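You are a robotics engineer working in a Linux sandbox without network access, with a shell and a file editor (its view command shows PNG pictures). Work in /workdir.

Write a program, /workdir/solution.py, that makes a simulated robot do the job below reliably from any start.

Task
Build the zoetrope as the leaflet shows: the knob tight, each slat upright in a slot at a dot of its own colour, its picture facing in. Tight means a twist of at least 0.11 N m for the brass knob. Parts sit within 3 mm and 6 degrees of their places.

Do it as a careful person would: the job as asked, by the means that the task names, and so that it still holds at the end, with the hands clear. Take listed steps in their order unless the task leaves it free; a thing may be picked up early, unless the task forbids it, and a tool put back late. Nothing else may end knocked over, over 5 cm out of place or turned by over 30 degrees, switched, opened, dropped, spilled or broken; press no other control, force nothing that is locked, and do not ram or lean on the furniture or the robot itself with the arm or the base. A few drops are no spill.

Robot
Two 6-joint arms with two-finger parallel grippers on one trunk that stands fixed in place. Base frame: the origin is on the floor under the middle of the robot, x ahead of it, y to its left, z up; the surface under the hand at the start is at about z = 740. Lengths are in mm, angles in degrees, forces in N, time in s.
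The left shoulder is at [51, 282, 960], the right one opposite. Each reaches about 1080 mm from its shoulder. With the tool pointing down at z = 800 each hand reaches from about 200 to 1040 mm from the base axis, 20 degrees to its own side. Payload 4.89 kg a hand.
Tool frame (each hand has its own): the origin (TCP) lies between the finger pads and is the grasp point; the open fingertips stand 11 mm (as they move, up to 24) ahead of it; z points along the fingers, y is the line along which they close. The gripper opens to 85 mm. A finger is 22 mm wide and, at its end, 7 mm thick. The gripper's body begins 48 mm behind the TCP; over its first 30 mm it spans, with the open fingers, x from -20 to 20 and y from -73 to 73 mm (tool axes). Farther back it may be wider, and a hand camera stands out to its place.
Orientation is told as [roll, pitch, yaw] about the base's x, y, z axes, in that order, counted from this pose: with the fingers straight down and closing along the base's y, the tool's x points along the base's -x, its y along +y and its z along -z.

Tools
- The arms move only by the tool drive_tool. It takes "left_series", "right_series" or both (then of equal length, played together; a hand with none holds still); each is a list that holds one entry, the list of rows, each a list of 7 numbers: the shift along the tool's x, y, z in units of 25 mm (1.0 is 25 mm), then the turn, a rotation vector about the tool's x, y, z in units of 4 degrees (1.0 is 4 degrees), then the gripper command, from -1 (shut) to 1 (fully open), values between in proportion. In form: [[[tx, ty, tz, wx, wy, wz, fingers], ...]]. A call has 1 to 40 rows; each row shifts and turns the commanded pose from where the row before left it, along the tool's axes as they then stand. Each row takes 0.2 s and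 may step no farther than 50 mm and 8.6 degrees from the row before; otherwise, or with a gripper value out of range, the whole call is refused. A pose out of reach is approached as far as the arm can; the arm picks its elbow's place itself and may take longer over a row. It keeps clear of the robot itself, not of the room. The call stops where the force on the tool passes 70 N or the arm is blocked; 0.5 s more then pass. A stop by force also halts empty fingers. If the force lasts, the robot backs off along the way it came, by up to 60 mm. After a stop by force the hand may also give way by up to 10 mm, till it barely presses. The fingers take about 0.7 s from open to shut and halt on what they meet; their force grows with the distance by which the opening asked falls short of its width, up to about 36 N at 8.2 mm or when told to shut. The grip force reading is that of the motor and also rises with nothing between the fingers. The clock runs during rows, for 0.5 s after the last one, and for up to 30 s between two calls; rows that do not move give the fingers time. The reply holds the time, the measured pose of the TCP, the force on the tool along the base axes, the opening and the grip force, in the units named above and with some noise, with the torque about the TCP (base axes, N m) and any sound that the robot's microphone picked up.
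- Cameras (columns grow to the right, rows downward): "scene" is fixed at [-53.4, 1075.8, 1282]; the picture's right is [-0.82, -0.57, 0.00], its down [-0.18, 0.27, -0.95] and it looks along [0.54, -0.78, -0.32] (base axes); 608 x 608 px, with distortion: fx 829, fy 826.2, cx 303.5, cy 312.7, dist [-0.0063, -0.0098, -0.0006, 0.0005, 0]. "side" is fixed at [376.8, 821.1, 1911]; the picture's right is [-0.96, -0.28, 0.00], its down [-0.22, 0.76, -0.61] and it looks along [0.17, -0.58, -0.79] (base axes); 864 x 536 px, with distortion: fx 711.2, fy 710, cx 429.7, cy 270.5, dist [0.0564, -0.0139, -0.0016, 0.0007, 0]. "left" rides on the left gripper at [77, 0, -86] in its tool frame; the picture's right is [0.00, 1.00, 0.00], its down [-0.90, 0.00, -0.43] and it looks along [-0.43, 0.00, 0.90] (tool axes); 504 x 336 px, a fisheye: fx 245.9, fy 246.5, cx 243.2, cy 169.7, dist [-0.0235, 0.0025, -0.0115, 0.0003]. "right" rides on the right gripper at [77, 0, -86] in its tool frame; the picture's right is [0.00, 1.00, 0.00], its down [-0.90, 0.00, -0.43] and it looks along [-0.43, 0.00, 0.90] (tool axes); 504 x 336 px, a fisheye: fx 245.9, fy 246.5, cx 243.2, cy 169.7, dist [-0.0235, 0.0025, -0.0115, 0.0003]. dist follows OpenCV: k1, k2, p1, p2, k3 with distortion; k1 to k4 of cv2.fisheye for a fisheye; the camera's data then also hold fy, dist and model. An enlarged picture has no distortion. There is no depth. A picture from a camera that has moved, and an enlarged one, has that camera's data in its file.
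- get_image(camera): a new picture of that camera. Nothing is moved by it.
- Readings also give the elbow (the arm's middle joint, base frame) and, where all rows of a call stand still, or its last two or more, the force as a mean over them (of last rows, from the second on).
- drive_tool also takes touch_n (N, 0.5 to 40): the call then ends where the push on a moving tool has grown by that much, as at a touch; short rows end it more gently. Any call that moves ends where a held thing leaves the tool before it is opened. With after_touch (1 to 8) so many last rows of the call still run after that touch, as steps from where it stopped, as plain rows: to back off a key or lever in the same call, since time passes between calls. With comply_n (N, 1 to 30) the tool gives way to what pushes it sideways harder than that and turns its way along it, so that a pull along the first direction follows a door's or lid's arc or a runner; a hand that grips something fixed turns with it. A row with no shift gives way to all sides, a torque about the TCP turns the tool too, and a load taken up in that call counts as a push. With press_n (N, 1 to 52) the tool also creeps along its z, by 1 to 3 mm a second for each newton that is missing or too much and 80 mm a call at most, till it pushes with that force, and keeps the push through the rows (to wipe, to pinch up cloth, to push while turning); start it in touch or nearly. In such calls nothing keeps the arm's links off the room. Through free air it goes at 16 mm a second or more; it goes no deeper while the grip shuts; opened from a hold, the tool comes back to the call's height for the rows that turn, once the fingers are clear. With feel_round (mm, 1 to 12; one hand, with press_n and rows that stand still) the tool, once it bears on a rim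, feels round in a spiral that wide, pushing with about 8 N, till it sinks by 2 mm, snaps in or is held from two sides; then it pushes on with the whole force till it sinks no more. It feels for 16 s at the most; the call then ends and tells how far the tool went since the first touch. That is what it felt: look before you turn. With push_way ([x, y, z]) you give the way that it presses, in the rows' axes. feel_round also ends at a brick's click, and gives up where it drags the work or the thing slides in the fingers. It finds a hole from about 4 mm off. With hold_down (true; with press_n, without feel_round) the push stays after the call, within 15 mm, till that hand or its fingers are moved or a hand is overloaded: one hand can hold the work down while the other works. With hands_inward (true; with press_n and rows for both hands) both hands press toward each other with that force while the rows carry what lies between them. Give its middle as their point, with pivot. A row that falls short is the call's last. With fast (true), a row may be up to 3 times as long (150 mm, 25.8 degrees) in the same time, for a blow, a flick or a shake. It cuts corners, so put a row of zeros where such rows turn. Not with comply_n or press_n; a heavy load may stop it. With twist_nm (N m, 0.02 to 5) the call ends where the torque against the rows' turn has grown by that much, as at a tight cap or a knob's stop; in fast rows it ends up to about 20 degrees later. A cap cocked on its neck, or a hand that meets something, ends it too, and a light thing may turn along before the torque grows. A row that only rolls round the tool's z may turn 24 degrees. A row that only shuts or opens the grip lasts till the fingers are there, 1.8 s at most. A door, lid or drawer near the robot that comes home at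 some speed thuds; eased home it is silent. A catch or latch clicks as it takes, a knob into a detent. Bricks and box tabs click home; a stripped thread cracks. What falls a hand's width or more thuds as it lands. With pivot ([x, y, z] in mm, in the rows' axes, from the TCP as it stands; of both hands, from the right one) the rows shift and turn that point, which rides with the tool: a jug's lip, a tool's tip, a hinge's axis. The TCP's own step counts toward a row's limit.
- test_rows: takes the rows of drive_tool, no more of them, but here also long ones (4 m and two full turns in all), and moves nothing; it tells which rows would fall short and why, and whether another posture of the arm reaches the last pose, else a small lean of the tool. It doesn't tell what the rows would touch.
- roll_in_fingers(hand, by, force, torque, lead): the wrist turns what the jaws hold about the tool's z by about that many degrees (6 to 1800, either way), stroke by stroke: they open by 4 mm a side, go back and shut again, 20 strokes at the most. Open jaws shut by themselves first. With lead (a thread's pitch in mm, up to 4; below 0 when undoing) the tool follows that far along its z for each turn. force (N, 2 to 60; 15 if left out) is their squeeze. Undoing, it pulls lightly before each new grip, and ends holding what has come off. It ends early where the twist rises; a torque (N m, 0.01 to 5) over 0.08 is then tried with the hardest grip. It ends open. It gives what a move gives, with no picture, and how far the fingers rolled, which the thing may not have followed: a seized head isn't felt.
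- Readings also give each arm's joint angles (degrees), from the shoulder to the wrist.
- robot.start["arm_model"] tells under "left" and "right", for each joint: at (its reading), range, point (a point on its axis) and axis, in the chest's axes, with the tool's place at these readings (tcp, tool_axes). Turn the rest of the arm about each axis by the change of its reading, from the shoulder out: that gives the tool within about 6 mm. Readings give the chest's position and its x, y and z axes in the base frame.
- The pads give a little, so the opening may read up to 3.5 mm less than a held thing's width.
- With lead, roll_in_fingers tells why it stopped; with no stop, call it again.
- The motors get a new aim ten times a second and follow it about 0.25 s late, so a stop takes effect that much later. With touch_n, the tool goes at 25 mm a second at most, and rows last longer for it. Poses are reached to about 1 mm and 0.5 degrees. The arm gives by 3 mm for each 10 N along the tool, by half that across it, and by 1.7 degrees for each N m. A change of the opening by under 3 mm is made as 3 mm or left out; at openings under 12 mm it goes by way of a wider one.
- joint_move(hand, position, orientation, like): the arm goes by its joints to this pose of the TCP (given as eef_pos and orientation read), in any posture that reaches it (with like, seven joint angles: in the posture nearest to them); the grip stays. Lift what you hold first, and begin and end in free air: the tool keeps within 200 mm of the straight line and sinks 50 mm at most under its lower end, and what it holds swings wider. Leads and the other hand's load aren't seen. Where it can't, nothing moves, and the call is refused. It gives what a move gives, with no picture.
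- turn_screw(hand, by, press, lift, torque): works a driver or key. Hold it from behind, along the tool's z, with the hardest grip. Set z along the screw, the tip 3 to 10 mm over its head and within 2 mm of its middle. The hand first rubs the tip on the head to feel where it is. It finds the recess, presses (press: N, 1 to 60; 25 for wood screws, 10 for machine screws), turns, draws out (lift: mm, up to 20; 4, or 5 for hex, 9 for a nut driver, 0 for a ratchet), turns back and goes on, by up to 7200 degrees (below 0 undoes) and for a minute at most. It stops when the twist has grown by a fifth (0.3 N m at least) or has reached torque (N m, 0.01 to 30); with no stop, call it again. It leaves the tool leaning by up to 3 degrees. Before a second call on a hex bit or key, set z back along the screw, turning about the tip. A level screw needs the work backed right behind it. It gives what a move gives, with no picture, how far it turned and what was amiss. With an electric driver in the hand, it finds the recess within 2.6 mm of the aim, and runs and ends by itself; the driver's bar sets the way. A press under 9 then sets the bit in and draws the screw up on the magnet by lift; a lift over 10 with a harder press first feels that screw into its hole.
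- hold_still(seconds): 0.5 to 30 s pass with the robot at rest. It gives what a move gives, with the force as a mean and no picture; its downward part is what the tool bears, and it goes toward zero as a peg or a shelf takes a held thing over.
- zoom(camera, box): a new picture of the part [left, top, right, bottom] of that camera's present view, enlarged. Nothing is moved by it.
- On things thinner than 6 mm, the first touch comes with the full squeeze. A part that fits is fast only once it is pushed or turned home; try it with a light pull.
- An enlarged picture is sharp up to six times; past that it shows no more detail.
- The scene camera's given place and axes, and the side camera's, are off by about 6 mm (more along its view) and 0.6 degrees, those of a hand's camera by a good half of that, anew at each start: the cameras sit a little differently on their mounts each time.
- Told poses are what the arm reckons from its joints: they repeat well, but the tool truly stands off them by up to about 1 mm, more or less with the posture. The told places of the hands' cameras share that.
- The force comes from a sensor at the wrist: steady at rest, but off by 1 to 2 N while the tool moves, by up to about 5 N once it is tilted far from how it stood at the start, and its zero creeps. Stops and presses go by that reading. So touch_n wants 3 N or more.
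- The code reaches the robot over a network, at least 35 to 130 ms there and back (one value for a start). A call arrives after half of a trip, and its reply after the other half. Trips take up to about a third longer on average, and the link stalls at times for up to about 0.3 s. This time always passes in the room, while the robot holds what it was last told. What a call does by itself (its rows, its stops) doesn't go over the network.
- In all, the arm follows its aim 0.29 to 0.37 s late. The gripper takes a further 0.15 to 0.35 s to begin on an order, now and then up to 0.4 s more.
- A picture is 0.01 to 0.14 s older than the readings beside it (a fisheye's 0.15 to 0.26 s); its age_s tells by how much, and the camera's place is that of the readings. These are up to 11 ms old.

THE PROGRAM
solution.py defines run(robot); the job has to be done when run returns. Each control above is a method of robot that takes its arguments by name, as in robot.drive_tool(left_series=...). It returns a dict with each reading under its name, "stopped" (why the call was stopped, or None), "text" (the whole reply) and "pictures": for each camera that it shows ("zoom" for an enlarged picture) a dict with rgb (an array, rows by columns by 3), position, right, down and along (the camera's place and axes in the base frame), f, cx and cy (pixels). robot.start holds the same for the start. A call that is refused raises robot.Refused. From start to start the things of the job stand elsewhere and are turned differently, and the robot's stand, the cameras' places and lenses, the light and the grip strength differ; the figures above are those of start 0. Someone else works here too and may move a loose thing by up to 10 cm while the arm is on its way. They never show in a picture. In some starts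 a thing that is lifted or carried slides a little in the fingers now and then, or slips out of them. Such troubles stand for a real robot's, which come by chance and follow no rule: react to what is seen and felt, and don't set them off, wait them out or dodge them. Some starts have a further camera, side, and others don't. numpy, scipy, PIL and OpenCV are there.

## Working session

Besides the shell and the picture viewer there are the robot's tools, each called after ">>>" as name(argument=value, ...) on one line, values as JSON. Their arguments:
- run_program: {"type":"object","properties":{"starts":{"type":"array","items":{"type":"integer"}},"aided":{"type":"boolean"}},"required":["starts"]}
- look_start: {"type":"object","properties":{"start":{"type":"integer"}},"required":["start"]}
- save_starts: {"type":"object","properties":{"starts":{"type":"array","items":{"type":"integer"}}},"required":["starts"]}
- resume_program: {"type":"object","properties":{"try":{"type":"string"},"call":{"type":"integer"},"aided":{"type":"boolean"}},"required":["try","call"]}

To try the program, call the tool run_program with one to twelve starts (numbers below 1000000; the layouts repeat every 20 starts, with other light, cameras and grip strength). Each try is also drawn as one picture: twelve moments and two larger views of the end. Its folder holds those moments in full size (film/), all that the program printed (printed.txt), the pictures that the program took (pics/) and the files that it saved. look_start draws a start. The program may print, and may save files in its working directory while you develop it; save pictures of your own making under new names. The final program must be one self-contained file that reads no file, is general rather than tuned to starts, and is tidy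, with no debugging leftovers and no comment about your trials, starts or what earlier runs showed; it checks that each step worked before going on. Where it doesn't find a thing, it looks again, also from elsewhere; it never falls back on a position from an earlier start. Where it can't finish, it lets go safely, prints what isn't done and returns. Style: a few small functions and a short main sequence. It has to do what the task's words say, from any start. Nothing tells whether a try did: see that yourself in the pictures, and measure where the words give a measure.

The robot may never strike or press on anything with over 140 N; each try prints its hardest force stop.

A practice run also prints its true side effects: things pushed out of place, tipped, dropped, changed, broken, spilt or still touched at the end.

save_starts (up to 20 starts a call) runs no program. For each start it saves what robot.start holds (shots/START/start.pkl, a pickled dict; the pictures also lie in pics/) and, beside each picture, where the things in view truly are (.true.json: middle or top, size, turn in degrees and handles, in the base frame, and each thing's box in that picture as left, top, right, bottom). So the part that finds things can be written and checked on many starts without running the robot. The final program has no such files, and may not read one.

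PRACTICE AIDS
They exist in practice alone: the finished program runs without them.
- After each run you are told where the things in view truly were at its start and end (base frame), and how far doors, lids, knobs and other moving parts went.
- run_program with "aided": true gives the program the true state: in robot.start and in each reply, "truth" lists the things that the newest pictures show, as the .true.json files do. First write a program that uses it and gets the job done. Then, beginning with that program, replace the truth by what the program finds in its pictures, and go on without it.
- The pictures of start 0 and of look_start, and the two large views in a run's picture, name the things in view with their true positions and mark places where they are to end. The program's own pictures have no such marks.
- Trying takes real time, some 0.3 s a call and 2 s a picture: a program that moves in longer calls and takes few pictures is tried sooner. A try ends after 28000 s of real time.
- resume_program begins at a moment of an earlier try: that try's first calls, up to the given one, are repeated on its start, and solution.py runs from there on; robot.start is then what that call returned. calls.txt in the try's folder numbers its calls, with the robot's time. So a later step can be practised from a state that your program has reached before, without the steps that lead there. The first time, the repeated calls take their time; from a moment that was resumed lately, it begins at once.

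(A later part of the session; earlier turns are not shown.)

```bash
cd /workdir && cat dev/src/10_core.py dev/src/20_parts.py
```

```text
"""Builds the zoetrope in the leaflet's order: collar, bearing, disc, bearing, washer, knob, twelve slats.

Everything is found with the two hand cameras, which are first calibrated on a ball bearing.
Lengths are in mm, angles in degrees, forces in N; places are in the base frame unless said otherwise.
"""
import itertools
from dataclasses import dataclass

import cv2
import numpy as np
from scipy.ndimage import map_coordinates
from scipy.optimize import least_squares
from scipy.spatial.transform import Rotation

X, Y, Z = np.eye(3)
POINTING_DOWN = np.diag([-1.0, 1.0, -1.0])
MAT_GUESS = 749.0
TRAVEL_Z, STRIDE, FINGER_ROOM = 975.0, 45.0, 13.0
LEAST_STRETCH, MOST_STRETCH, WRIST_RANGE = 220.0, 811.0, 165.0
WRIST_OUT, WRIST_ASIDE, WRIST_TO_TCP = 100.0, 134.0, 242.0


class Trouble(Exception):
    """A step did not work; standing slats may have been in the way."""

    def __init__(self, what, in_the_way=()):
        super().__init__(what)
        self.in_the_way = in_the_way


class Slipped(Trouble):
    """A part has left the fingers."""


# ---------------------------------------------------------------- geometry

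def turn(vector):
    """Rotation matrix of a rotation vector in degrees."""
    return Rotation.from_rotvec(np.asarray(vector, float), degrees=True).as_matrix()


def turn_of(matrix):
    return Rotation.from_matrix(matrix).as_rotvec(degrees=True)


def tool(yaw=0.0, pitch=0.0, roll=0.0):
    """Tool axes for an orientation as the robot tells it."""
    return turn(yaw * Z) @ turn(pitch * Y) @ turn(roll * X) @ POINTING_DOWN


def wrap(angle, period=360.0):
    return (angle + period / 2) % period - period / 2


def bearing_of(vector):
    """Direction of a vector seen from above."""
    return np.degrees(np.arctan2(vector[1], vector[0]))


def yaw_of(axes):
    """Yaw of tool axes once their lean is taken out."""
    return bearing_of(-(swing(axes[:, 2], -Z) @ axes)[:, 0])


def pitch_of(axes):
    return np.degrees(np.arcsin(axes[2, 0]))


def swing(a, b):
    """The smallest rotation that takes direction a to direction b."""
    axis = np.cross(a, b)
    return turn(unit(axis) * np.degrees(np.arctan2(np.linalg.norm(axis), a @ b)))


def unit(vectors):
    return vectors / (np.linalg.norm(vectors, axis=-1, keepdims=True) + 1e-12)


def spokes(angles):
    """Level unit vectors at these angles."""
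    angles = np.radians(angles)
    return np.stack([np.cos(angles), np.sin(angles), 0 * angles], -1)


def at_height(point, z):
    return np.array([point[0], point[1], z])


def apart(a, b):
    """Level distance between two places."""
    return float(np.hypot(a[0] - b[0], a[1] - b[1]))


@dataclass
class Pose:
    place: np.ndarray
    axes: np.ndarray

    def __call__(self, points):
        """Points of this frame, in its parent frame."""
        return np.asarray(points, float) @ self.axes.T + self.place

    def __matmul__(self, other):
        return Pose(self(other.place), self.axes @ other.axes)

    def inverse(self):
        return Pose(-self.place @ self.axes, self.axes.T)

    def nudged(self, change):
        """Shifted by change[:3] and turned by change[3:], along and about its own axes."""
        return self @ Pose(np.asarray(change[:3], float), turn(change[3:]))

    def raised(self, by):
        return Pose(self.place + by * Z, self.axes)

    def at(self, height):
        return Pose(at_height(self.place, height), self.axes)

    @property
    def tilt(self):
        return float(np.degrees(np.arccos(np.clip(self.axes[2, 2], -1, 1))))


def upright(place, yaw=0.0):
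    return Pose(np.asarray(place, float), turn(yaw * Z))


# ---------------------------------------------------------------- pictures

class Picture:
    """An enlarged (distortion-free) picture of a hand's camera."""

    def __init__(self, shot, hand):
        self.rgb = shot["rgb"]
        self.focal = shot["f"]
        self.middle = np.array([shot["cx"], shot["cy"]])
        self.told = Pose(np.array(shot["position"]), np.stack([shot["right"], shot["down"], shot["along"]], 1))
        self.hand = hand
        self.tool = hand.pose
        self.gap = hand.gap
        self.fields = {}
        self.correct(hand.camera_error)

    def correct(self, camera_error):
        self.camera = self.told.nudged(camera_error)

    def pixels(self, points):
        local = (np.asarray(points, float) - self.camera.place) @ self.camera.axes
        return local[..., :2] / np.maximum(local[..., 2:], 1.0) * self.focal + self.middle

    def on_level(self, pixels, z):
        """Where the rays through these pixels reach the height z."""
        flat = (np.asarray(pixels, float) - self.middle) / self.focal
        rays = np.concatenate([flat, np.ones_like(flat[..., :1])], -1) @ self.camera.axes.T
        return self.camera.place + rays * (z - self.camera.place[2]) / np.minimum(rays[..., 2:], -1e-3)

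    def scale(self, point):
        """Pixels per mm at this place."""
        return self.focal / max((point - self.camera.place) @ self.camera.axes[:, 2], 1.0)

    def holds(self, points):
        pixels = self.pixels(points)
        return np.all((pixels > 2) & (pixels < np.array(self.rgb.shape[1::-1]) - 3), axis=-1)

    def colours(self, points):
        pixels = np.clip(np.rint(self.pixels(points)).astype(int), 0, np.array(self.rgb.shape[1::-1]) - 1)
        return cv2.blur(self.rgb, (3, 3))[pixels[..., 1], pixels[..., 0]].astype(np.float32)

    def falls(self, measure, shrink=1):
        """How fast and which way (as complex numbers) a measure of the colour falls, per pixel."""
        if (measure, shrink) not in self.fields:
            small = cv2.resize(self.rgb.astype(np.float32), None, fx=1 / shrink, fy=1 / shrink,
                               interpolation=cv2.INTER_AREA)
            down, right = np.gradient(cv2.GaussianBlur(measure(small), (0, 0), 1.0))
            self.fields[measure, shrink] = -(right + 1j * down).astype(np.complex64)
        return self.fields[measure, shrink]

    def directions(self, measure, shrink):
        """The same with every clear edge at strength 1, and an empty border."""
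        if (measure, -shrink) not in self.fields:
            falls = self.falls(measure, shrink)
            self.fields[measure, -shrink] = np.pad(falls / np.hypot(np.abs(falls), 0.06), 1)
        return self.fields[measure, -shrink]


# ---------------------------------------------------------------- hands

class Hand:
    """One arm: keeps track of its commanded pose (aim), moves it, and takes pictures."""

    def __init__(self, robot, side):
        self.robot, self.side = robot, side
        self.fingers = 1.0
        self.held = self.taken_at = self.least_gap = None
        self.camera_error = np.zeros(6)
        self.read(robot.start)
        self.aim = self.pose
        self.lens = robot.start["pictures"][side]
        self.camera_mount = self.pose.inverse() @ Picture(self.lens, self).told
        self.shoulder = np.array(robot.start["arm_model"][side]["point"][0]) + robot.start["chest position"]

    def call(self, control, **arguments):
        try:
            return getattr(self.robot, control)(**arguments)
        except self.robot.Refused as refusal:
            raise Trouble(f"{control} was refused: {refusal}") from None

    def read(self, reply):
        roll, pitch, yaw = reply[self.side + "_orientation"]
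        self.pose = Pose(np.array(reply[self.side + "_eef_pos"], float), tool(yaw, pitch, roll))
        self.gap = reply[self.side + "_finger_gap"]
        self.force = np.array(reply[self.side + "_force"])
        self.torque = np.array(reply[self.side + "_wrist_torque"])
        self.stopped = reply["stopped"] or ""
        note_reply(self, reply)  #dbg

    def heading(self, place):
        """The yaw at which the wrist is in the middle of its range."""
        out = (place - self.shoulder)[:2]
        aside = np.arcsin(min(WRIST_ASIDE / np.linalg.norm(out), 1.0))
        return bearing_of(out) + np.sign(self.shoulder[1]) * np.degrees(aside)

    def wrist(self, pose):
        return wrap(yaw_of(pose.axes) - self.heading(pose.place))

    def stretch(self, pose):
        """How far the arm has to stretch for this pose."""
        joint = pose([0, 0, -WRIST_TO_TCP])
        ahead = spokes(self.heading(joint))
        link = unit(np.array([-pose.axes[2, 2], pose.axes[:, 2] @ ahead]))
        return np.linalg.norm(np.array([ahead, Z]) @ (joint - self.shoulder) - WRIST_OUT * link)

    def reaches(self, pose):
        return LEAST_STRETCH < self.stretch(pose) < MOST_STRETCH and abs(self.wrist(pose)) <= WRIST_RANGE

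    def above(self, pose, height):
        """The pose raised to this height, or as near to it as the arm stretches."""
        poses = map(pose.at, np.arange(height, pose.place[2], -5.0))
        return next((one for one in poses if self.stretch(one) < MOST_STRETCH), pose)

    def drawn_in(self, pose):
        """The pose moved toward the shoulder until the arm is long enough for it."""
        inward = -spokes(bearing_of(pose.place - self.shoulder))
        poses = (Pose(pose.place + by * inward, pose.axes) for by in range(0, 200, 2))
        return next((one for one in poses if self.stretch(one) < MOST_STRETCH), pose)

    def rows(self, poses, step=STRIDE):
        """Rows from the aim through these poses; turns go the way that the wrist allows."""
        rows, here = [], self.aim
        for goal in poses:
            start = here
            spin = self.heading(goal.place) + self.wrist(goal) - self.heading(start.place) - self.wrist(start)
            lean = turn_of((turn(spin * Z) @ start.axes).T @ goal.axes)
            slant = max(np.hypot(*start.axes[:2, 2]), np.hypot(*goal.axes[:2, 2]))
            sweep = WRIST_TO_TCP * np.radians(np.linalg.norm(lean) + abs(spin) * slant)
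            count = int(np.ceil(max((np.linalg.norm(goal.place - start.place) + sweep) / step,
                                    (abs(spin) + np.linalg.norm(lean)) / 8.4, 1)))
            for share in np.arange(1, count + 1) / count:
                pose = Pose(start.place + share * (goal.place - start.place),
                            turn(share * spin * Z) @ start.axes @ turn(share * lean))
                if share < 1 and sweep > STRIDE:
                    pose = self.drawn_in(pose)
                change = here.inverse() @ pose
                rows.append([*(change.place / 25).tolist(), *(turn_of(change.axes) / 4).tolist(), self.fingers])
                here = pose
        return rows

    def rest(self, count):
        return [[0.0] * 6 + [self.fingers]] * count

    def drive(self, rows, **options):
        for first in range(0, len(rows), 40):
            note_call(self, rows[first:first + 40], options)  #dbg
            self.read(self.call("drive_tool", **{self.side + "_series": [rows[first:first + 40]]}, **options))
            if self.stopped:
                break
        if self.held and (self.gap < self.least_gap or "left the tool" in self.stopped):
            lost = self.held
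            self.let_go()
            raise Slipped(f"the {lost} slipped out of the fingers")

    def move(self, *poses, step=STRIDE):
        """Through free air."""
        self.drive(self.rows(poses, step) + self.rest(2))
        self.aim = poses[-1]
        miss = self.pose.inverse() @ self.aim
        if np.linalg.norm(miss.place) > 2.0 or np.linalg.norm(turn_of(miss.axes)) > 0.7 or self.stopped:
            self.aim = self.pose
        if np.linalg.norm(miss.place) > 20.0 or np.linalg.norm(turn_of(miss.axes)) > 6.0 or self.stopped:
            raise Trouble(f"the {self.side} hand did not get to {np.round(poses[-1].place)}")

    def feel(self, goal, step, touch=5.0, **options):
        """Slowly toward the goal; tells whether it touched something on the way."""
        self.drive(self.rows([goal], step), touch_n=touch, **options)
        touched = bool(self.stopped)
        self.aim = self.pose if touched or options else goal
        return touched

    def descend(self, goal):
        """Down by feel, the last stretch gently."""
        if not self.feel(goal.raised(25), 5):
            self.feel(goal, 3)

    def rise(self, by, step=STRIDE):
        self.move(self.above(self.aim, self.aim.place[2] + by), step=step)

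    def back_off(self, by):
        """Straight up from a contact, which may have left the aim off the true pose."""
        self.aim = self.pose
        self.drive(self.rows([self.pose.raised(by)], 8) + self.rest(2))
        self.aim = self.pose

    def travel(self, goal):
        """Up, across above everything on the mat, and down to a pose in free air."""
        height = max(TRAVEL_Z, min(self.aim.place[2], goal.place[2]))
        self.move(self.above(self.aim, height), self.above(goal, height), goal)

    def park(self):
        pose = Pose(np.array([400.0, self.shoulder[1] * 1.25, 1080.0]), tool())
        if np.linalg.norm(self.pose.place - pose.place) > 10:
            self.travel(pose)

    def grip(self, opening):
        self.fingers = float(np.clip(opening / 42.5 - 1, -1, 1))
        self.drive(self.rest(1))
        self.drive(self.rest(1))

    def let_go(self):
        width, self.held = max(self.held.kind.width, self.gap), None
        self.grip(width + FINGER_ROOM)
        self.aim = self.pose

    def zoom(self, box):
        width, height = self.lens["rgb"].shape[1::-1]
        left, top, right, bottom = np.clip(box, 0, [width, height] * 2).astype(int).tolist()
        if right - left < 20 or bottom - top < 20:
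            raise Trouble("the camera does not face what it should look at")
        reply = self.call("zoom", camera=self.side, box=[left, top, right, bottom])
        note_truth(reply)  #dbg
        return keep(Picture(reply["pictures"]["zoom"], self))  #dbg
        return Picture(reply["pictures"]["zoom"], self)

    def look(self, place, radius):
        """An enlarged picture of a ball of this radius round the place."""
        local = (self.pose @ self.camera_mount).nudged(self.camera_error).inverse()(place)
        off_axis = np.arctan2(np.hypot(*local[:2]), local[2])
        pixel = unit(local[:2]) * off_axis * self.lens["f"] + [self.lens["cx"], self.lens["cy"]]
        half = max(np.arctan(radius / np.linalg.norm(local)) * self.lens["f"], 36)
        return self.zoom([*(pixel - half), *(pixel + half)])

    def view(self, place, radius, offset, yaw=0.0, pitch=0.0):
        """Looks at a place from where it lies at this offset from the tool, at the nearest yaw within reach."""
        turns = (tool(yaw + change, pitch) for change in sorted(range(-180, 180, 15), key=abs))
        poses = [Pose(place - axes @ offset, axes) for axes in turns]
        pose = next(filter(self.reaches, itertools.chain(poses, map(self.drawn_in, poses))), None)
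        if pose is None:
            raise Trouble(f"the {self.side} hand cannot look at {np.round(place)}")
        self.travel(pose)
        self.drive(self.rest(1))
        return self.look(place, radius)


def fingertips(gap):
    """How far the fingertips stand ahead of the TCP."""
    return np.interp(gap, [20, 30, 42, 55, 85], [24, 23.4, 22, 20, 11])


def gripper_clearance(pose, gap, points):
    """The least distance of these points from the gripper, which is taken as a few boxes."""
    half = gap / 2
    boxes = np.array([[-11, half, 0, 11, half + 7, 6], [-11, half, 6, 11, half + 14, 42],
                      [-16, 0, 42, 16, half + 37, 56], [-20, 0, 56, 20, half + 44, 72],
                      [-20, 0, 72, 20, 72, 104], [-56, 0, 104, 102, 46, 300]])
    local = pose.inverse()(points)
    local = np.stack([local[:, 0], np.abs(local[:, 1]), fingertips(gap) - local[:, 2]], -1)[:, None]
    outside = np.maximum(boxes[:, :3] - local, local - boxes[:, 3:])
    return float(np.min(np.linalg.norm(np.maximum(outside, 0), axis=-1) + np.minimum(outside.max(-1), 0)))
# ---------------------------------------------------------------- the parts and what they look like

SLAT_COLOURS = {"red": (200, 45, 45), "orange": (235, 125, 35), "yellow": (225, 195, 40),
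                "green": (50, 150, 70), "blue": (40, 95, 200), "purple": (125, 65, 180)}
SLOT_COLOURS = list(SLAT_COLOURS) * 2
MAT_COLOUR, BRASS_COLOUR = (150, 125, 100), (170, 125, 40)


def shares(rgb):
    """A colour without its brightness."""
    rgb = np.asarray(rgb, np.float32) + 4
    return rgb / rgb.sum(-1, keepdims=True)


def tint(colour):
    """A measure that is 0 on the mat and 1 on this colour, in light and shade alike."""
    way = shares(colour) - shares(MAT_COLOUR)
    return lambda rgb: (shares(rgb) - shares(MAT_COLOUR)) @ way / (way @ way)


def light(rgb):
    return np.sqrt(rgb.max(-1) / rgb.mean()) * 3


def dark(rgb):
    return -light(rgb)


def white(rgb):
    return np.sqrt(rgb.min(-1) / rgb.mean()) * 3


def hollow(rgb):
    return -white(rgb)


def tint_or_white(colour):
    measure = tint(colour)
    return lambda rgb: np.maximum(measure(rgb), 0.7 * (white(rgb) - 3))


def reddish(rgb):
    return shares(rgb) @ np.float32([12, -24, 12])


def turned_shape(*profile, at=(0, 0, 0)):
    """Points on circles, each given as (radius, height)."""
    return np.concatenate([radius * spokes(np.arange(0, 360, 5.0)) + z * Z + at for radius, z in profile])


def block(xs, ys, zs):
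    return np.array(list(itertools.product(xs, ys, zs)), float)


def facing(yaws, pitch=0, spin=0):
    """Axes that are spun about their z, then pitched, then turned to each of these yaws."""
    return tuple(turn(yaw * Z) @ turn(pitch * Y) @ turn(spin * Z) for yaw in yaws)


@dataclass(eq=False)
class Kind:
    """A kind of part. Its frame has the origin under its middle and z upward; a slat's picture faces its x."""
    name: str
    patches: list            # (points, measure): the measure is higher inside the points' outline than round it
    body: np.ndarray         # points that the gripper has to keep clear of
    width: float             # between the fingers
    height: float
    tips: float = 0.0        # height of the fingertips over its foot when it is held
    stands: float = 0.0      # height of its foot over the mat
    seat: tuple = ()         # points of the peg or holder that it comes on
    rests: tuple = facing([0])  # the axes worth trying when it is looked for
    leans: float = 0.0       # how far it leans from those, as a rule
    grain: float = 0.75      # size of the details by which it is looked for

    def middle(self, pose):
        return pose([0, 0, self.height / 2])

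    def posed(self, middle, axes):
        return Pose(middle - axes[:, 2] * self.height / 2, axes)

    def postures(self, middle):
        return [self.posed(middle, axes) for axes in self.rests]

    @property
    def radius(self):
        return max(np.linalg.norm(points - self.height / 2 * Z, axis=1).max() for points, _ in self.patches)


brassy = tint(BRASS_COLOUR)
DOT_RING, DOT_Z, SLOT_RING, SLOT_FLOOR, SLOT_MOUTH, DISC_RADIUS = 62.0, 4.3, 78.0, 5.0, 16.0, 91.0
DOTS = DOT_RING * spokes(np.arange(12) * 30.0) + DOT_Z * Z
SPINDLE_TOP, BOSS_TOP, THREAD_PITCH = 104.0, 26.0, 1.25
PEG = turned_shape((9, 0), (5, 9))
KNOB_SHAPE = turned_shape((8.5, 0), (14.9, 4.3), (14.9, 12.5), (12.8, 15.4), (9, 16.9), (3, 18))

BASE = Kind("base", [(block([-64, 64], [-64, 64], [10, 18]), reddish)],
            np.concatenate([block(np.arange(-64, 65, 8), np.arange(-64, 65, 8), [18]),
                            turned_shape((76, 10), (40, BOSS_TOP), (5, SPINDLE_TOP))]),
            128, 18, rests=facing(range(0, 90, 5)), grain=2.0)
SPINDLE = Kind("spindle", [(turned_shape((3.1, 0)), white)], turned_shape((5, 0)), 10, 0, stands=SPINDLE_TOP, grain=0.4)
COLLAR = Kind("collar", [(turned_shape((10, 0.6), (10, 17.4)), brassy)], turned_shape((10, 0), (10, 18)),
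              20, 18, tips=6, rests=facing([0]) + facing(range(0, 180, 20), 90))
BEARING = Kind("bearing", [(turned_shape((11.9, 9)), dark), (turned_shape((7.6, 9)), light)], turned_shape((15, 9)),
               30, 9, tips=-1.5, stands=7, seat=PEG)
WASHER = Kind("washer", [(turned_shape((12, 0.5), (12, 8.5)), white), (turned_shape((5.3, 8.4)), hollow)],
              turned_shape((12, 9)), 24, 9, tips=-1, stands=7, seat=PEG)
KNOB = Kind("knob", [(KNOB_SHAPE, brassy)], KNOB_SHAPE, 29, 18.5, tips=2,
            rests=facing([0]) + facing(range(0, 360, 20), 90))
KNOB_BORE = Kind("bore", [(turned_shape((4.3, 0)), dark)], turned_shape((4.3, 0)), 8.6, 0, grain=0.4)
DISC = Kind("disc", [(turned_shape((8.4, 0), at=dot), light) for dot in DOTS],
            turned_shape((DISC_RADIUS, 5), (83, SLOT_MOUTH), (73, SLOT_MOUTH), (22, 30)),
            43.5, 30, tips=11, stands=7, rests=facing(np.arange(0, 30, 3.75)), leans=5, grain=2.0)
PLATE = block([-1.5, 1.5], np.arange(-17, 18, 8.5), np.arange(0, 79, 13))
CORNERS = block([-1.5, 1.5], [-17, 17], [0, 78])
HOLDER = block([-5, 5], np.arange(-22, 23, 4), [10])
SLAT = Kind("slat", [(block([1.6], [-14, 14], [17, 65.5]), white)], np.concatenate([PLATE, HOLDER]),
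            3, 78, tips=34, seat=HOLDER, rests=facing(range(0, 360, 15)), leans=1.5)
FALLEN_RESTS = sum((facing(range(0, 180 if pitch == 90 else 360, 15), pitch, spin)
                    for pitch in (90, 68, 45, 22) for spin in (0, 45, 90, 135)), ())
FALLEN_SLATS = {colour: Kind("fallen slat", [(CORNERS, tint_or_white(rgb))], PLATE, 3, 78, rests=FALLEN_RESTS, leans=8,
                             grain=2.0) for colour, rgb in SLAT_COLOURS.items()}

# What goes on the spindle, in order, each with the height of its top over the mat once it is seated.
STACK = [(COLLAR, 44.0), (BEARING, 53.0), (DISC, 78.0), (BEARING, 83.0), (WASHER, 92.0)]


@dataclass(eq=False)
class Part:
    kind: Kind
    pose: Pose
    colour: str = ""

    def __str__(self):
        return f"{self.colour} {self.kind.name}".strip()

    @property
    def middle(self):
        return self.kind.middle(self.pose)

    @property
    def body(self):
        return self.pose(self.kind.body)

    @property
    def fallen(self):
        return self.kind in FALLEN_SLATS.values()


def hue_misfit(colours):
    """How far each of these colours is in hue from each slat colour."""
    hues = [np.angle(np.asarray(rgb, float) @ np.exp(2j * np.pi * np.arange(3) / 3), deg=True)
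            for rgb in (colours, list(SLAT_COLOURS.values()))]
    return np.abs(wrap(hues[0][..., None] - hues[1]))


def share_of(colour, seen, mat):
    """The share of the seen colours that belong to a slat of this colour, rather than to the mat or another slat."""
    measure = tint(SLAT_COLOURS[colour])
    vivid = (np.ptp(shares(seen), axis=1) > 1.5 * np.ptp(shares(mat))) | (measure(seen) > measure(mat) + 0.3)
    return np.mean(vivid & (hue_misfit(seen).argmin(1) == SLOT_COLOURS.index(colour)))


def colour_of(picture, kind, pose):
    """The colour of a slat's frame, unless that is as dull as wood; other parts go by no colour."""
    if "slat" not in kind.name:
        return ""
    heights = [70, 73] if kind is SLAT else [4, 8, 70, 74]
    frame = np.median(picture.colours(pose(block([1.5], [-10, -5, 0, 5, 10], heights))), axis=0)
    colour = SLOT_COLOURS[np.argmin(hue_misfit(frame))]
    return colour if tint(SLAT_COLOURS[colour])(frame) > 0.45 else "dull"


def right_way_round(picture, kind, pose):
    """The true axes of a slat that lies flat, of the four with this outline: the corners at its foot are cut off."""
    def colours(ys, zs):
        return picture.colours(pose(block([1.5 * np.sign(pose.axes[2, 0])], ys, zs)))

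    foot, top = (kind.patches[0][1](colours([-16.8, -16.2, 16.2, 16.8], zs)).mean() for zs in ([0.2, 0.8], [77.2, 77.8]))
    rim, panel = (np.median(colours([-12, -9, 9, 12], zs).min(1)) for zs in ([6, 72], [21, 39, 57]))
    up, front = np.sign(top - foot + 1e-6), np.sign(panel - 1.3 * rim - 1e-3) * np.sign(pose.axes[2, 0])
    dbg("right way round", foot, top, rim, panel)  #dbg
    return pose.axes * [front, front * up, up]


def slots_of(picture, disc):
    """A slat's pose in each slot: red, orange, yellow, green, blue, purple and so on round the disc."""
    misfit = hue_misfit(picture.colours(disc(DOTS)))
    rounds = [(first + way * np.arange(12)) % 12 for first in range(6) for way in (1, -1)]
    order = min(rounds, key=lambda dots: misfit[dots, np.arange(12) % 6].sum())
    if np.median(misfit[order, np.arange(12) % 6]) > 20:
        raise Trouble("the colours of the disc's dots are unclear")
    return [disc @ upright(SLOT_RING * spokes(30.0 * dot) + SLOT_FLOOR * Z, 30.0 * dot + 180) for dot in order]


def slot_is_filled(picture, slots, index):
    """Whether a picture from above shows the top of a slat of the right colour over this slot."""
    mat = np.median([picture.colours(slot([-13, 20, SLAT.height])) for slot in slots], axis=0)
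    top = picture.colours(slots[index](block(range(-6, 10), range(-12, 13, 4), [SLAT.height])))
    if share_of(SLOT_COLOURS[index], top, mat) < 0.15: dbg("DOUBTFUL slot", index, share_of(SLOT_COLOURS[index], top, mat))  #dbg
    return share_of(SLOT_COLOURS[index], top, mat) > 0.04
```

```bash
cd /workdir && cat dev/src/30_edges.py dev/src/40_bench.py
```

```text
# ---------------------------------------------------------------- fitting a part's outlines to pictures

def outline(picture, pose, points, count):
    """Points (in the part's frame) spread along the outline of a convex patch, with its outward normals in pixels."""
    pixels = picture.pixels(pose(points))
    hull = cv2.convexHull(pixels.astype(np.float32), returnPoints=False)[:, 0]
    hull = np.append(hull, hull[0])
    sides = np.diff(pixels[hull], axis=0)
    run = np.append(0, np.cumsum(np.linalg.norm(sides, axis=1)))
    along = np.interp((np.arange(count) + 0.5) / count * run[-1], run, np.arange(len(hull)))
    side = np.minimum(along.astype(int), len(sides) - 1)
    share = (along - side)[:, None]
    return points[hull[side]] * (1 - share) + points[hull[side + 1]] * share, unit(sides[side] @ [[0, -1], [1, 0]])


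def shows(picture, kind, pose):
    """A slat is not made out edge on, and its panel only from the front."""
    front = unit(picture.camera.place - kind.middle(pose)) @ pose.axes[:, 0]
    return "slat" not in kind.name or (front if kind is SLAT else abs(front)) > 0.15


def match(picture, kind, pose, radius):
    """Shifts the part, level and by up to radius, to where its outlines agree best: (agreement up to 1, its middle)."""
    middle = kind.middle(pose)
    shrink = max(1, int(picture.scale(middle) * kind.grain + 0.3))
    half = int(np.ceil(radius * picture.scale(middle) / shrink))
    window = np.arange(-half, half + 1)
    count = max(40 // len(kind.patches), 8)
    score = 0.0
    for points, measure in kind.patches:
        local, normals = outline(picture, pose, points, count)
        field = picture.directions(measure, shrink)
        at = np.rint((picture.pixels(pose(local)) + 0.5) / shrink + 0.5).astype(int)
        rows = np.clip(at[:, 1, None, None] + window[:, None], 0, field.shape[0] - 1)
        columns = np.clip(at[:, 0, None, None] + window, 0, field.shape[1] - 1)
        score = score + (field[rows, columns] * (normals @ [1, -1j])[:, None, None].astype(np.complex64)).real.mean(0)
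    row, column = np.unravel_index(np.argmax(score), score.shape)
    shifted = picture.on_level(picture.pixels(middle) + window[[column, row]] * shrink, middle[2])
    return score[row, column] / len(kind.patches), shifted


def matches(pictures, kind, guesses, radius):
    """Each guess moved to where the pictures show it best, the best first: (agreement, pose)."""
    found = []
    for guess in guesses:
        if all(shows(picture, kind, guess) for picture in pictures):
            scores, middles = zip(*(match(picture, kind, guess, radius) for picture in pictures))
            rays = [unit(middle - picture.camera.place) for picture, middle in zip(pictures, middles)]
            across = [np.eye(3) - 0.999 * np.outer(ray, ray) for ray in rays]
            crossing = np.linalg.solve(sum(across), sum(map(np.matmul, across, middles)))
            found.append((np.mean(scores), kind.posed(crossing, guess.axes)))
    return sorted(found, key=lambda one: -one[0])


@dataclass
class Edges:
    """Where a picture shows the edges that belong to points of a part."""
    picture: Picture
    points: np.ndarray
    normals: np.ndarray
    pixels: np.ndarray
    clear: np.ndarray

    def misses(self, pose):
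        return np.sum((self.picture.pixels(pose(self.points)) - self.pixels) * self.normals, axis=1)

    def quality(self, pose):
        """The share of the outline that has an edge where it should."""
        allowed = max(0.45 * self.picture.scale(pose.place), 1.2)
        return float(np.mean(self.clear & (np.abs(self.misses(pose)) < allowed)))


def find_edges(picture, kind, pose, reach):
    """Looks across the outlines, up to reach (mm) either way, for the steepest fall of each patch's measure."""
    scale = picture.scale(kind.middle(pose))
    steps = np.arange(-1.0, 1.01, 0.05) * max(reach * scale, 2.0)
    found = []
    for points, measure in kind.patches:
        local, normals = outline(picture, pose, points, max(160 // len(kind.patches), 24))
        at = picture.pixels(pose(local))
        lines = at[:, None] + steps[:, None] * normals[:, None]
        slopes = map_coordinates(picture.falls(measure), [lines[..., 1], lines[..., 0]], order=1)
        fall = (slopes * (normals @ [1, -1j])[:, None]).real
        peak = np.maximum(fall - 0.7 * fall.max(1, keepdims=True), 0)
        peak *= np.abs(steps - steps[fall.argmax(1), None]) < 3
        offset = peak @ steps / (peak.sum(1) + 1e-9)
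        clear = (fall.max(1) > 0.025) & (np.abs(offset) < 0.85 * steps[-1])
        found.append((local, normals, at + offset[:, None] * normals, clear))
    return Edges(picture, *map(np.concatenate, zip(*found)))


def solve(edges, guess, freedom, camera_free=False):
    """The pose that lays the outlines on the edges, and the camera's error if that is left free.

    freedom tells how far the guess may be off: along and about the base's axes, laid through the outlines' middle.
    """
    spread = np.concatenate([freedom, camera_free * np.array([3, 3, 3, 0.35, 0.35, 0.35]), [0.5]])
    free = np.flatnonzero(spread)
    frame = upright(guess(edges[0].points.mean(0)))
    in_frame = frame.inverse() @ guess

    def apply(values):
        change = np.zeros(13)
        change[free] = values * spread[free]
        if camera_free:
            for seen in edges:
                seen.picture.correct(change[6:12])
        return frame.nudged(change[:6]) @ in_frame, change[6:12], change[12]

    def misses(values):
        moved, _, swell = apply(values)
        gaps = np.concatenate([(seen.misses(moved) + swell)[seen.clear] for seen in edges])
        return np.concatenate([0.6 * gaps / (1 + gaps ** 2 / 1.5) ** (0.2 if camera_free else 0.4), values])

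    return apply(least_squares(misses, np.zeros(len(free)), max_nfev=40).x)[:2]


def fit(pictures, kind, guess, freedom):
    """Refines a pose that is within about 2 mm: (its quality in the worst picture, pose)."""
    pose = guess
    for reach in (2.5 * kind.grain + 0.3, 1.3 * kind.grain + 0.2, 0.8):
        edges = [find_edges(picture, kind, pose, reach) for picture in pictures]
        pose = solve(edges, guess, freedom)[0]
    note_fit(pictures, kind, pose, edges)  #dbg
    return min(seen.quality(pose) for seen in edges), pose


def spot(pictures, kind, guesses, radius):
    """Finds a part near the best of these guesses: (quality, pose). An unusual lean has to fit clearly better."""
    best = [pose for _, pose in matches(pictures, kind, guesses, radius)[:3]]
    usual, leaning = (max((fit(pictures, kind, pose, [3, 3, 6, leans, leans, 8]) for pose in best),
                          key=lambda one: one[0], default=(0.0, guesses[0])) for leans in (kind.leans, 12))
    return leaning if leaning[0] > usual[0] + 0.12 else usual


def covered(picture, place, solids):
    """Whether the picture shows one of these solids at this place."""
    hulls = (cv2.convexHull(picture.pixels(points).astype(np.float32)) for points in solids)
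    return any(cv2.pointPolygonTest(hull, tuple(picture.pixels(place)), False) > 0 for hull in hulls)


def search(pictures, kind, places, solids, colour=""):
    """Likely parts of this kind round these places and off the solids, the best first."""
    found, parts = [], []
    cell = block(range(-32, 33, 2), range(-32, 33, 2), [0])
    for picture in pictures:
        mat = np.median(picture.rgb, axis=(0, 1))
        for middle in places[picture.holds(places)]:
            if not colour or share_of(colour, picture.colours(middle + cell), mat) > 0.06:
                found += [(*best, picture) for best in matches([picture], kind, kind.postures(middle), 29)[:1]]
        picture.fields.clear()
    for agreement, pose, picture in sorted(found, key=lambda one: -one[0]):
        middle = kind.middle(pose)
        if agreement > 0.5 and all(apart(middle, other.middle) > max(kind.radius, 22) for other in parts):
            seen = colour_of(picture, kind, pose)
            if seen in (SLAT_COLOURS if kind is SLAT else [colour]) and not covered(picture, middle, solids):
                parts.append(Part(kind, pose, seen))
    return parts
# ---------------------------------------------------------------- finding things

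# A view is told by where the thing lies in the tool's frame, and by the tool's yaw and pitch.
OVERHEAD, ASLANT, HIGH_OVERHEAD, HIGH_ASLANT = np.array([[77.0, 0, 165], [-45, 0, 165], [77, 0, 240], [-70, 0, 270]])
FAR_VIEWS = [(HIGH_ASLANT, 0), (HIGH_OVERHEAD, 50), (HIGH_ASLANT, -120)]
FAR_SLAT_VIEWS = [(HIGH_ASLANT, 0), (HIGH_ASLANT, 50), (HIGH_ASLANT, -50)]
NEAR_VIEWS = [(ASLANT, 45), (ASLANT, -45), (OVERHEAD, 0), (ASLANT, -125), (ASLANT, 125)]
NEAR_SLAT_VIEWS = [(ASLANT, 30), (ASLANT, -30), (ASLANT, 0, -10)]
CALIBRATION_VIEWS = [((77, 0, 160), 0, 0), ((77, 0, 160), 80, 0), ((77, 0, 160), 160, 0), ((77, 0, 160), -80, 0),
                     ((77, 0, 290), -40, 0), ((77, 0, 160), 0, -30), ((0, 0, 190), 120, 25), ((30, 70, 160), 0, 0),
                     ((0, 0, 170), -70, -25)]
KIT = {BASE: 1, DISC: 1, SLAT: 12, BEARING: 2, WASHER: 1, KNOB: 1, COLLAR: 1}


class Bench:
    """The two hands and what they have seen."""

    def __init__(self, robot):
        self.left, self.right = Hand(robot, "left"), Hand(robot, "right")
        self.mat = MAT_GUESS
        self.loose = dict(KIT)    # how many parts of each kind are still to be fitted
        self.parts = []           # where they were seen
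        self.strays = []          # places where a missing part may have come to lie
        self.base = []            # its points, once it is found
        self.fixtures = []        # points of empty pegs and holders
        self.holders = []         # the poses of the holders that slats were taken from
        self.missed = []          # grasps that have failed
        self.spindle = None       # its tip
        self.slots = None
        self.filled = set()
        self.surveys = 0

    def other(self, hand):
        return self.right if hand is self.left else self.left

    def use(self, hand):
        """Gives this hand the room."""
        self.other(hand).park()
        return hand

    def nearer(self, place):
        return self.left if place[1] > 0 else self.right

    def on_axis(self, height):
        """The place in the spindle at this height over the mat."""
        return at_height(self.spindle, self.mat + height)

    def photograph(self):
        """Pictures of the whole table, each time from other places."""
        shift, pictures = [(0, 0), (-45, 55), (25, -60)][self.surveys % 3], []
        self.surveys += 1
        for hand, columns in ((self.left, (330, 80)), (self.right, (-420, -170))):
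            hand.park()
            self.use(hand).grip(85)
            for y, xs in zip(columns, ((450, 620, 790), (790, 620, 450))):
                for x in xs:
                    hand.travel(hand.drawn_in(Pose(np.array([x + shift[0], y + shift[1], 1080.0]), tool())))
                    pictures.append(hand.zoom([125, 25, 361, 215]))
        return pictures

    def places(self, *heights):
        """A grid at these heights over the mat: over the whole table until the base is found, then round that."""
        if self.spindle is None:
            return block(range(280, 1050, 56), range(-720, 620, 56), self.mat + np.array(heights))
        return self.on_axis(0) + block(range(-224, 200, 56), range(-476, 477, 56), heights)

    def survey(self, pictures):
        """Looks for all the loose parts, as they stand in the kit; one that is hidden now is not forgotten."""
        solids = list(self.base)
        if not self.loose[DISC]:
            solids.append(turned_shape((DISC_RADIUS, -55), (SLOT_RING + 3, 28), at=self.spindle))
        for kind, count in self.loose.items():
            found = search(pictures, kind, self.places(kind.stands + kind.height / 2), solids) if count else []
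            for part in found[:count]:
                self.note(part)
            solids += [part.body for part in found[:count] if kind is not SLAT]
        dbg("survey", *[f"\n     {p} {np.round(p.pose.place)} {p.pose.tilt:.0f}" for p in self.parts])  #dbg

    def seek_stray(self, pictures, kind, colour):
        """Looks for a part that may have fallen, on to the mat or on to something; one at the drum is dealt with first."""
        kind = FALLEN_SLATS.get(colour, kind)
        solids = [turned_shape((15, -80), (15, 10), at=self.spindle)]
        solids += [self.slots[index](CORNERS) for index in self.filled if SLOT_COLOURS[index] == colour]
        self.strays = search(pictures, kind, self.places(10, 58), solids, colour)[:5]
        dbg("strays", *[f"\n     {p} {np.round(p.middle)} {p.pose.tilt:.0f}" for p in self.strays])  #dbg
        if colour and self.strays and apart(self.strays[0].middle, self.spindle) < DISC_RADIUS + SLAT.height / 2:
            self.parts.append(self.strays.pop(0))

    def look_round(self, kind, colour):
        pictures = self.photograph()
        self.survey(pictures)
        if kind is not BASE:
            self.seek_stray(pictures, kind, colour)

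    def known(self, kind, colour=""):
        """The likeliest place of such a part. If none is left, looks the table over again."""
        def candidates():
            parts = sorted(self.parts, key=lambda part: not part.fallen) + self.strays
            return [part for part in parts if (part.colour == colour if colour else part.kind is kind)]

        if not candidates():
            self.look_round(kind, colour)
        if not candidates():
            raise Trouble(f"no {Part(kind, None, colour)} is in sight")
        return candidates()[0]

    def note(self, part):
        """Remembers a part in place of whatever was thought to be there; a fallen slat can pass for a standing one."""
        def another(other):
            return np.linalg.norm(other.middle - part.middle) > (70 if part.fallen and other.colour == part.colour else 14)

        self.parts = [*filter(another, self.parts), part]

    def forget(self, part):
        self.parts, self.strays = ([other for other in parts if other is not part] for parts in (self.parts, self.strays))

    def obstacles(self, part):
        """What the gripper has to keep clear of when it takes this part: (points, standing slats near by)."""
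        others = [other for other in self.parts if other is not part or part.fallen]
        solids = self.base + self.fixtures + [one.pose(HOLDER) if one.kind is SLAT else one.body for one in others]
        if not self.loose[DISC]:
            solids.append(self.on_axis(STACK[2][1] - DISC.height) + DISC.body)
        if not self.loose[KNOB]:
            solids.append(self.on_axis(STACK[-1][1]) + KNOB.body)
        others += [Part(SLAT, self.slots[index], SLOT_COLOURS[index]) for index in self.filled]
        slats = [other for other in others if other.kind is SLAT and other.pose is not part.pose]
        return np.concatenate(solids), [slat for slat in slats if apart(slat.middle, part.middle) < 150]


def view_of(hand, part, margin, offset, yaw=0.0, pitch=0.0):
    """A picture of a part; a standing slat is looked at from the front."""
    front = bearing_of(-part.pose.axes[:, 0]) if part.kind is SLAT else 0.0
    place = at_height(part.middle, max(part.middle[2], MAT_GUESS))
    return hand.view(place, part.kind.radius + margin, offset, front + yaw, pitch)


def confirm(hand, part):
    """Checks from a safe height that the part is what and where it was thought to be."""
    radius, guesses, best = 45 if part.fallen else 22, part.kind.postures(part.middle), 0.0
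    for view in FAR_SLAT_VIEWS if part.kind is SLAT else FAR_VIEWS:
        picture = view_of(hand, part, radius + 10, *view)
        quality, pose = spot([picture], part.kind, guesses, radius)
        dbg("confirm", part, part.kind.middle(pose), quality, colour_of(picture, part.kind, pose))  #dbg
        if quality > max(best, 0.6) and colour_of(picture, part.kind, pose) == part.colour:
            part.pose, best = pose, quality
        if best > 0.85:
            break
    return best > 0


def measure(hand, part):
    """Makes the part's pose exact from two views that agree."""
    pictures = []
    for view in NEAR_SLAT_VIEWS if part.kind is SLAT else NEAR_VIEWS:
        picture = view_of(hand, part, 22, *view)
        for earlier in pictures:
            quality, pose = spot([earlier, picture], part.kind, [part.pose] + part.kind.postures(part.middle), 20)
            dbg("measure", part, part.kind.middle(pose), "tilt", pose.tilt, quality)  #dbg
            if quality > 0.6 and pose(part.kind.body)[:, 2].min() > MAT_GUESS - 14:
                part.pose = pose
                return True
        pictures.append(picture)
    return False


def shows_bore(hand, knob):
    """Whether the knob lies on its dome, which its outline does not tell."""
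    picture = view_of(hand, knob, 22, *NEAR_VIEWS[1])
    dbg("bore", spot([picture], KNOB_BORE, [upright(knob.middle + 8 * Z)], 3)[0])  #dbg
    return spot([picture], KNOB_BORE, [upright(knob.middle + 8 * Z)], 3)[0] > 0.7


def calibrate(hand, part):
    """Works out the part's pose and how the camera sits on the hand, both from the same pictures."""
    kind, edges = part.kind, []
    for offset, yaw, pitch in CALIBRATION_VIEWS:
        picture = view_of(hand, part, 16, offset, yaw, pitch)
        quality, pose = spot([picture], kind, [part.pose], 14)
        if quality > 0.6:
            edges.append(find_edges(picture, kind, pose, 0.8))
    if len(edges) < len(CALIBRATION_VIEWS) - 2:
        return False
    for _ in range(2):
        pose, camera_error = solve(edges, part.pose, [10, 10, 10, kind.leans, kind.leans, 5], camera_free=True)
        edges = [find_edges(seen.picture, kind, pose, 0.8) for seen in edges]
    dbg("calibrate", part, pose.place, "tilt", pose.tilt, np.array([seen.quality(pose) for seen in edges]), camera_error)  #dbg
    if min(seen.quality(pose) for seen in edges) < 0.55:
        return False
    part.pose, hand.camera_error = pose, camera_error
    return True


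def examine(bench, hand, part, closely=measure):
    """Finds the part's exact pose; a part that is not there stays forgotten."""
    bench.forget(part)
    seated = [SLAT.middle(bench.slots[index]) for index in bench.filled]
    if not (confirm(hand, part) and closely(hand, part)) or any(np.linalg.norm(part.middle - one) < 8 for one in seated):
        raise Trouble(f"the {part} is not where it was seen")
    if part.kind is SLAT and abs(part.pose.place[2] - bench.mat) < 3 and part.pose.tilt < 7:
        part.pose = part.pose.at(bench.mat)
    bench.note(part)


def find_base(bench):
    bench.base, bench.loose[BASE] = [], 1
    base = bench.known(BASE)
    bench.forget(base)
    bench.base, bench.loose[BASE] = [base.body], 0
    bench.spindle = at_height(base.pose.place, bench.mat + SPINDLE_TOP)


def calibrate_on(bench, hand, kind):
    """Calibrates this hand's camera; a bearing on its peg tells the height of the mat as well."""
    part = bench.known(kind)
    examine(bench, bench.use(hand), part, calibrate)
    if kind is BEARING:
        bench.mat = part.pose.place[2] - BEARING.stands
        bench.spindle = bench.on_axis(SPINDLE_TOP)


def find_spindle(bench, hand):
    """The tip of the spindle as this hand's camera sees it from straight above."""
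    for yaw in (0, 60, -60):
        picture = hand.view(bench.spindle, 18, OVERHEAD - 50 * Z, yaw)
        guess = matches([picture], SPINDLE, [upright(bench.spindle)], 9)[0][1]
        quality, pose = fit([picture], SPINDLE, guess, [3, 3, 0, 0, 0, 0])
        dbg("spindle", hand.side, pose.place, quality)  #dbg
        if quality > 0.7:
            bench.spindle = pose.place
            return
    if bench.loose[DISC]:
        find_base(bench)
    raise Trouble("the tip of the spindle is not in sight")


def look_at_disc(bench, hand):
    """Finds the slots of the disc on the spindle, in the same order each time, and checks the filled ones."""
    middle = bench.on_axis(STACK[2][1] - DISC.height / 2)
    picture = hand.view(middle + 25 * Z, 118, (55, 0, 190))
    guess = matches([picture], DISC, DISC.postures(middle), 6)[0][1]
    quality, disc = fit([picture], DISC, guess, [3, 3, 0.3, 0, 0, 3])
    dbg("disc", hand.side, disc.place, bearing_of(disc.axes[:, 0]), quality)  #dbg
    if quality < 0.5:
        raise Trouble("the disc's dots are not in sight")
    slots, last = slots_of(picture, disc.at(guess.place[2])), bench.slots
    if last and apart(slots[0].place, last[0].place) > apart(slots[6].place, last[0].place):
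        slots = slots[6:] + slots[:6]
    bench.slots, bench.filled = slots, {index for index in bench.filled if slot_is_filled(picture, slots, index)}
    bench.loose[SLAT] = len(slots) - len(bench.filled)
    dbg("filled", sorted(bench.filled))  #dbg
```

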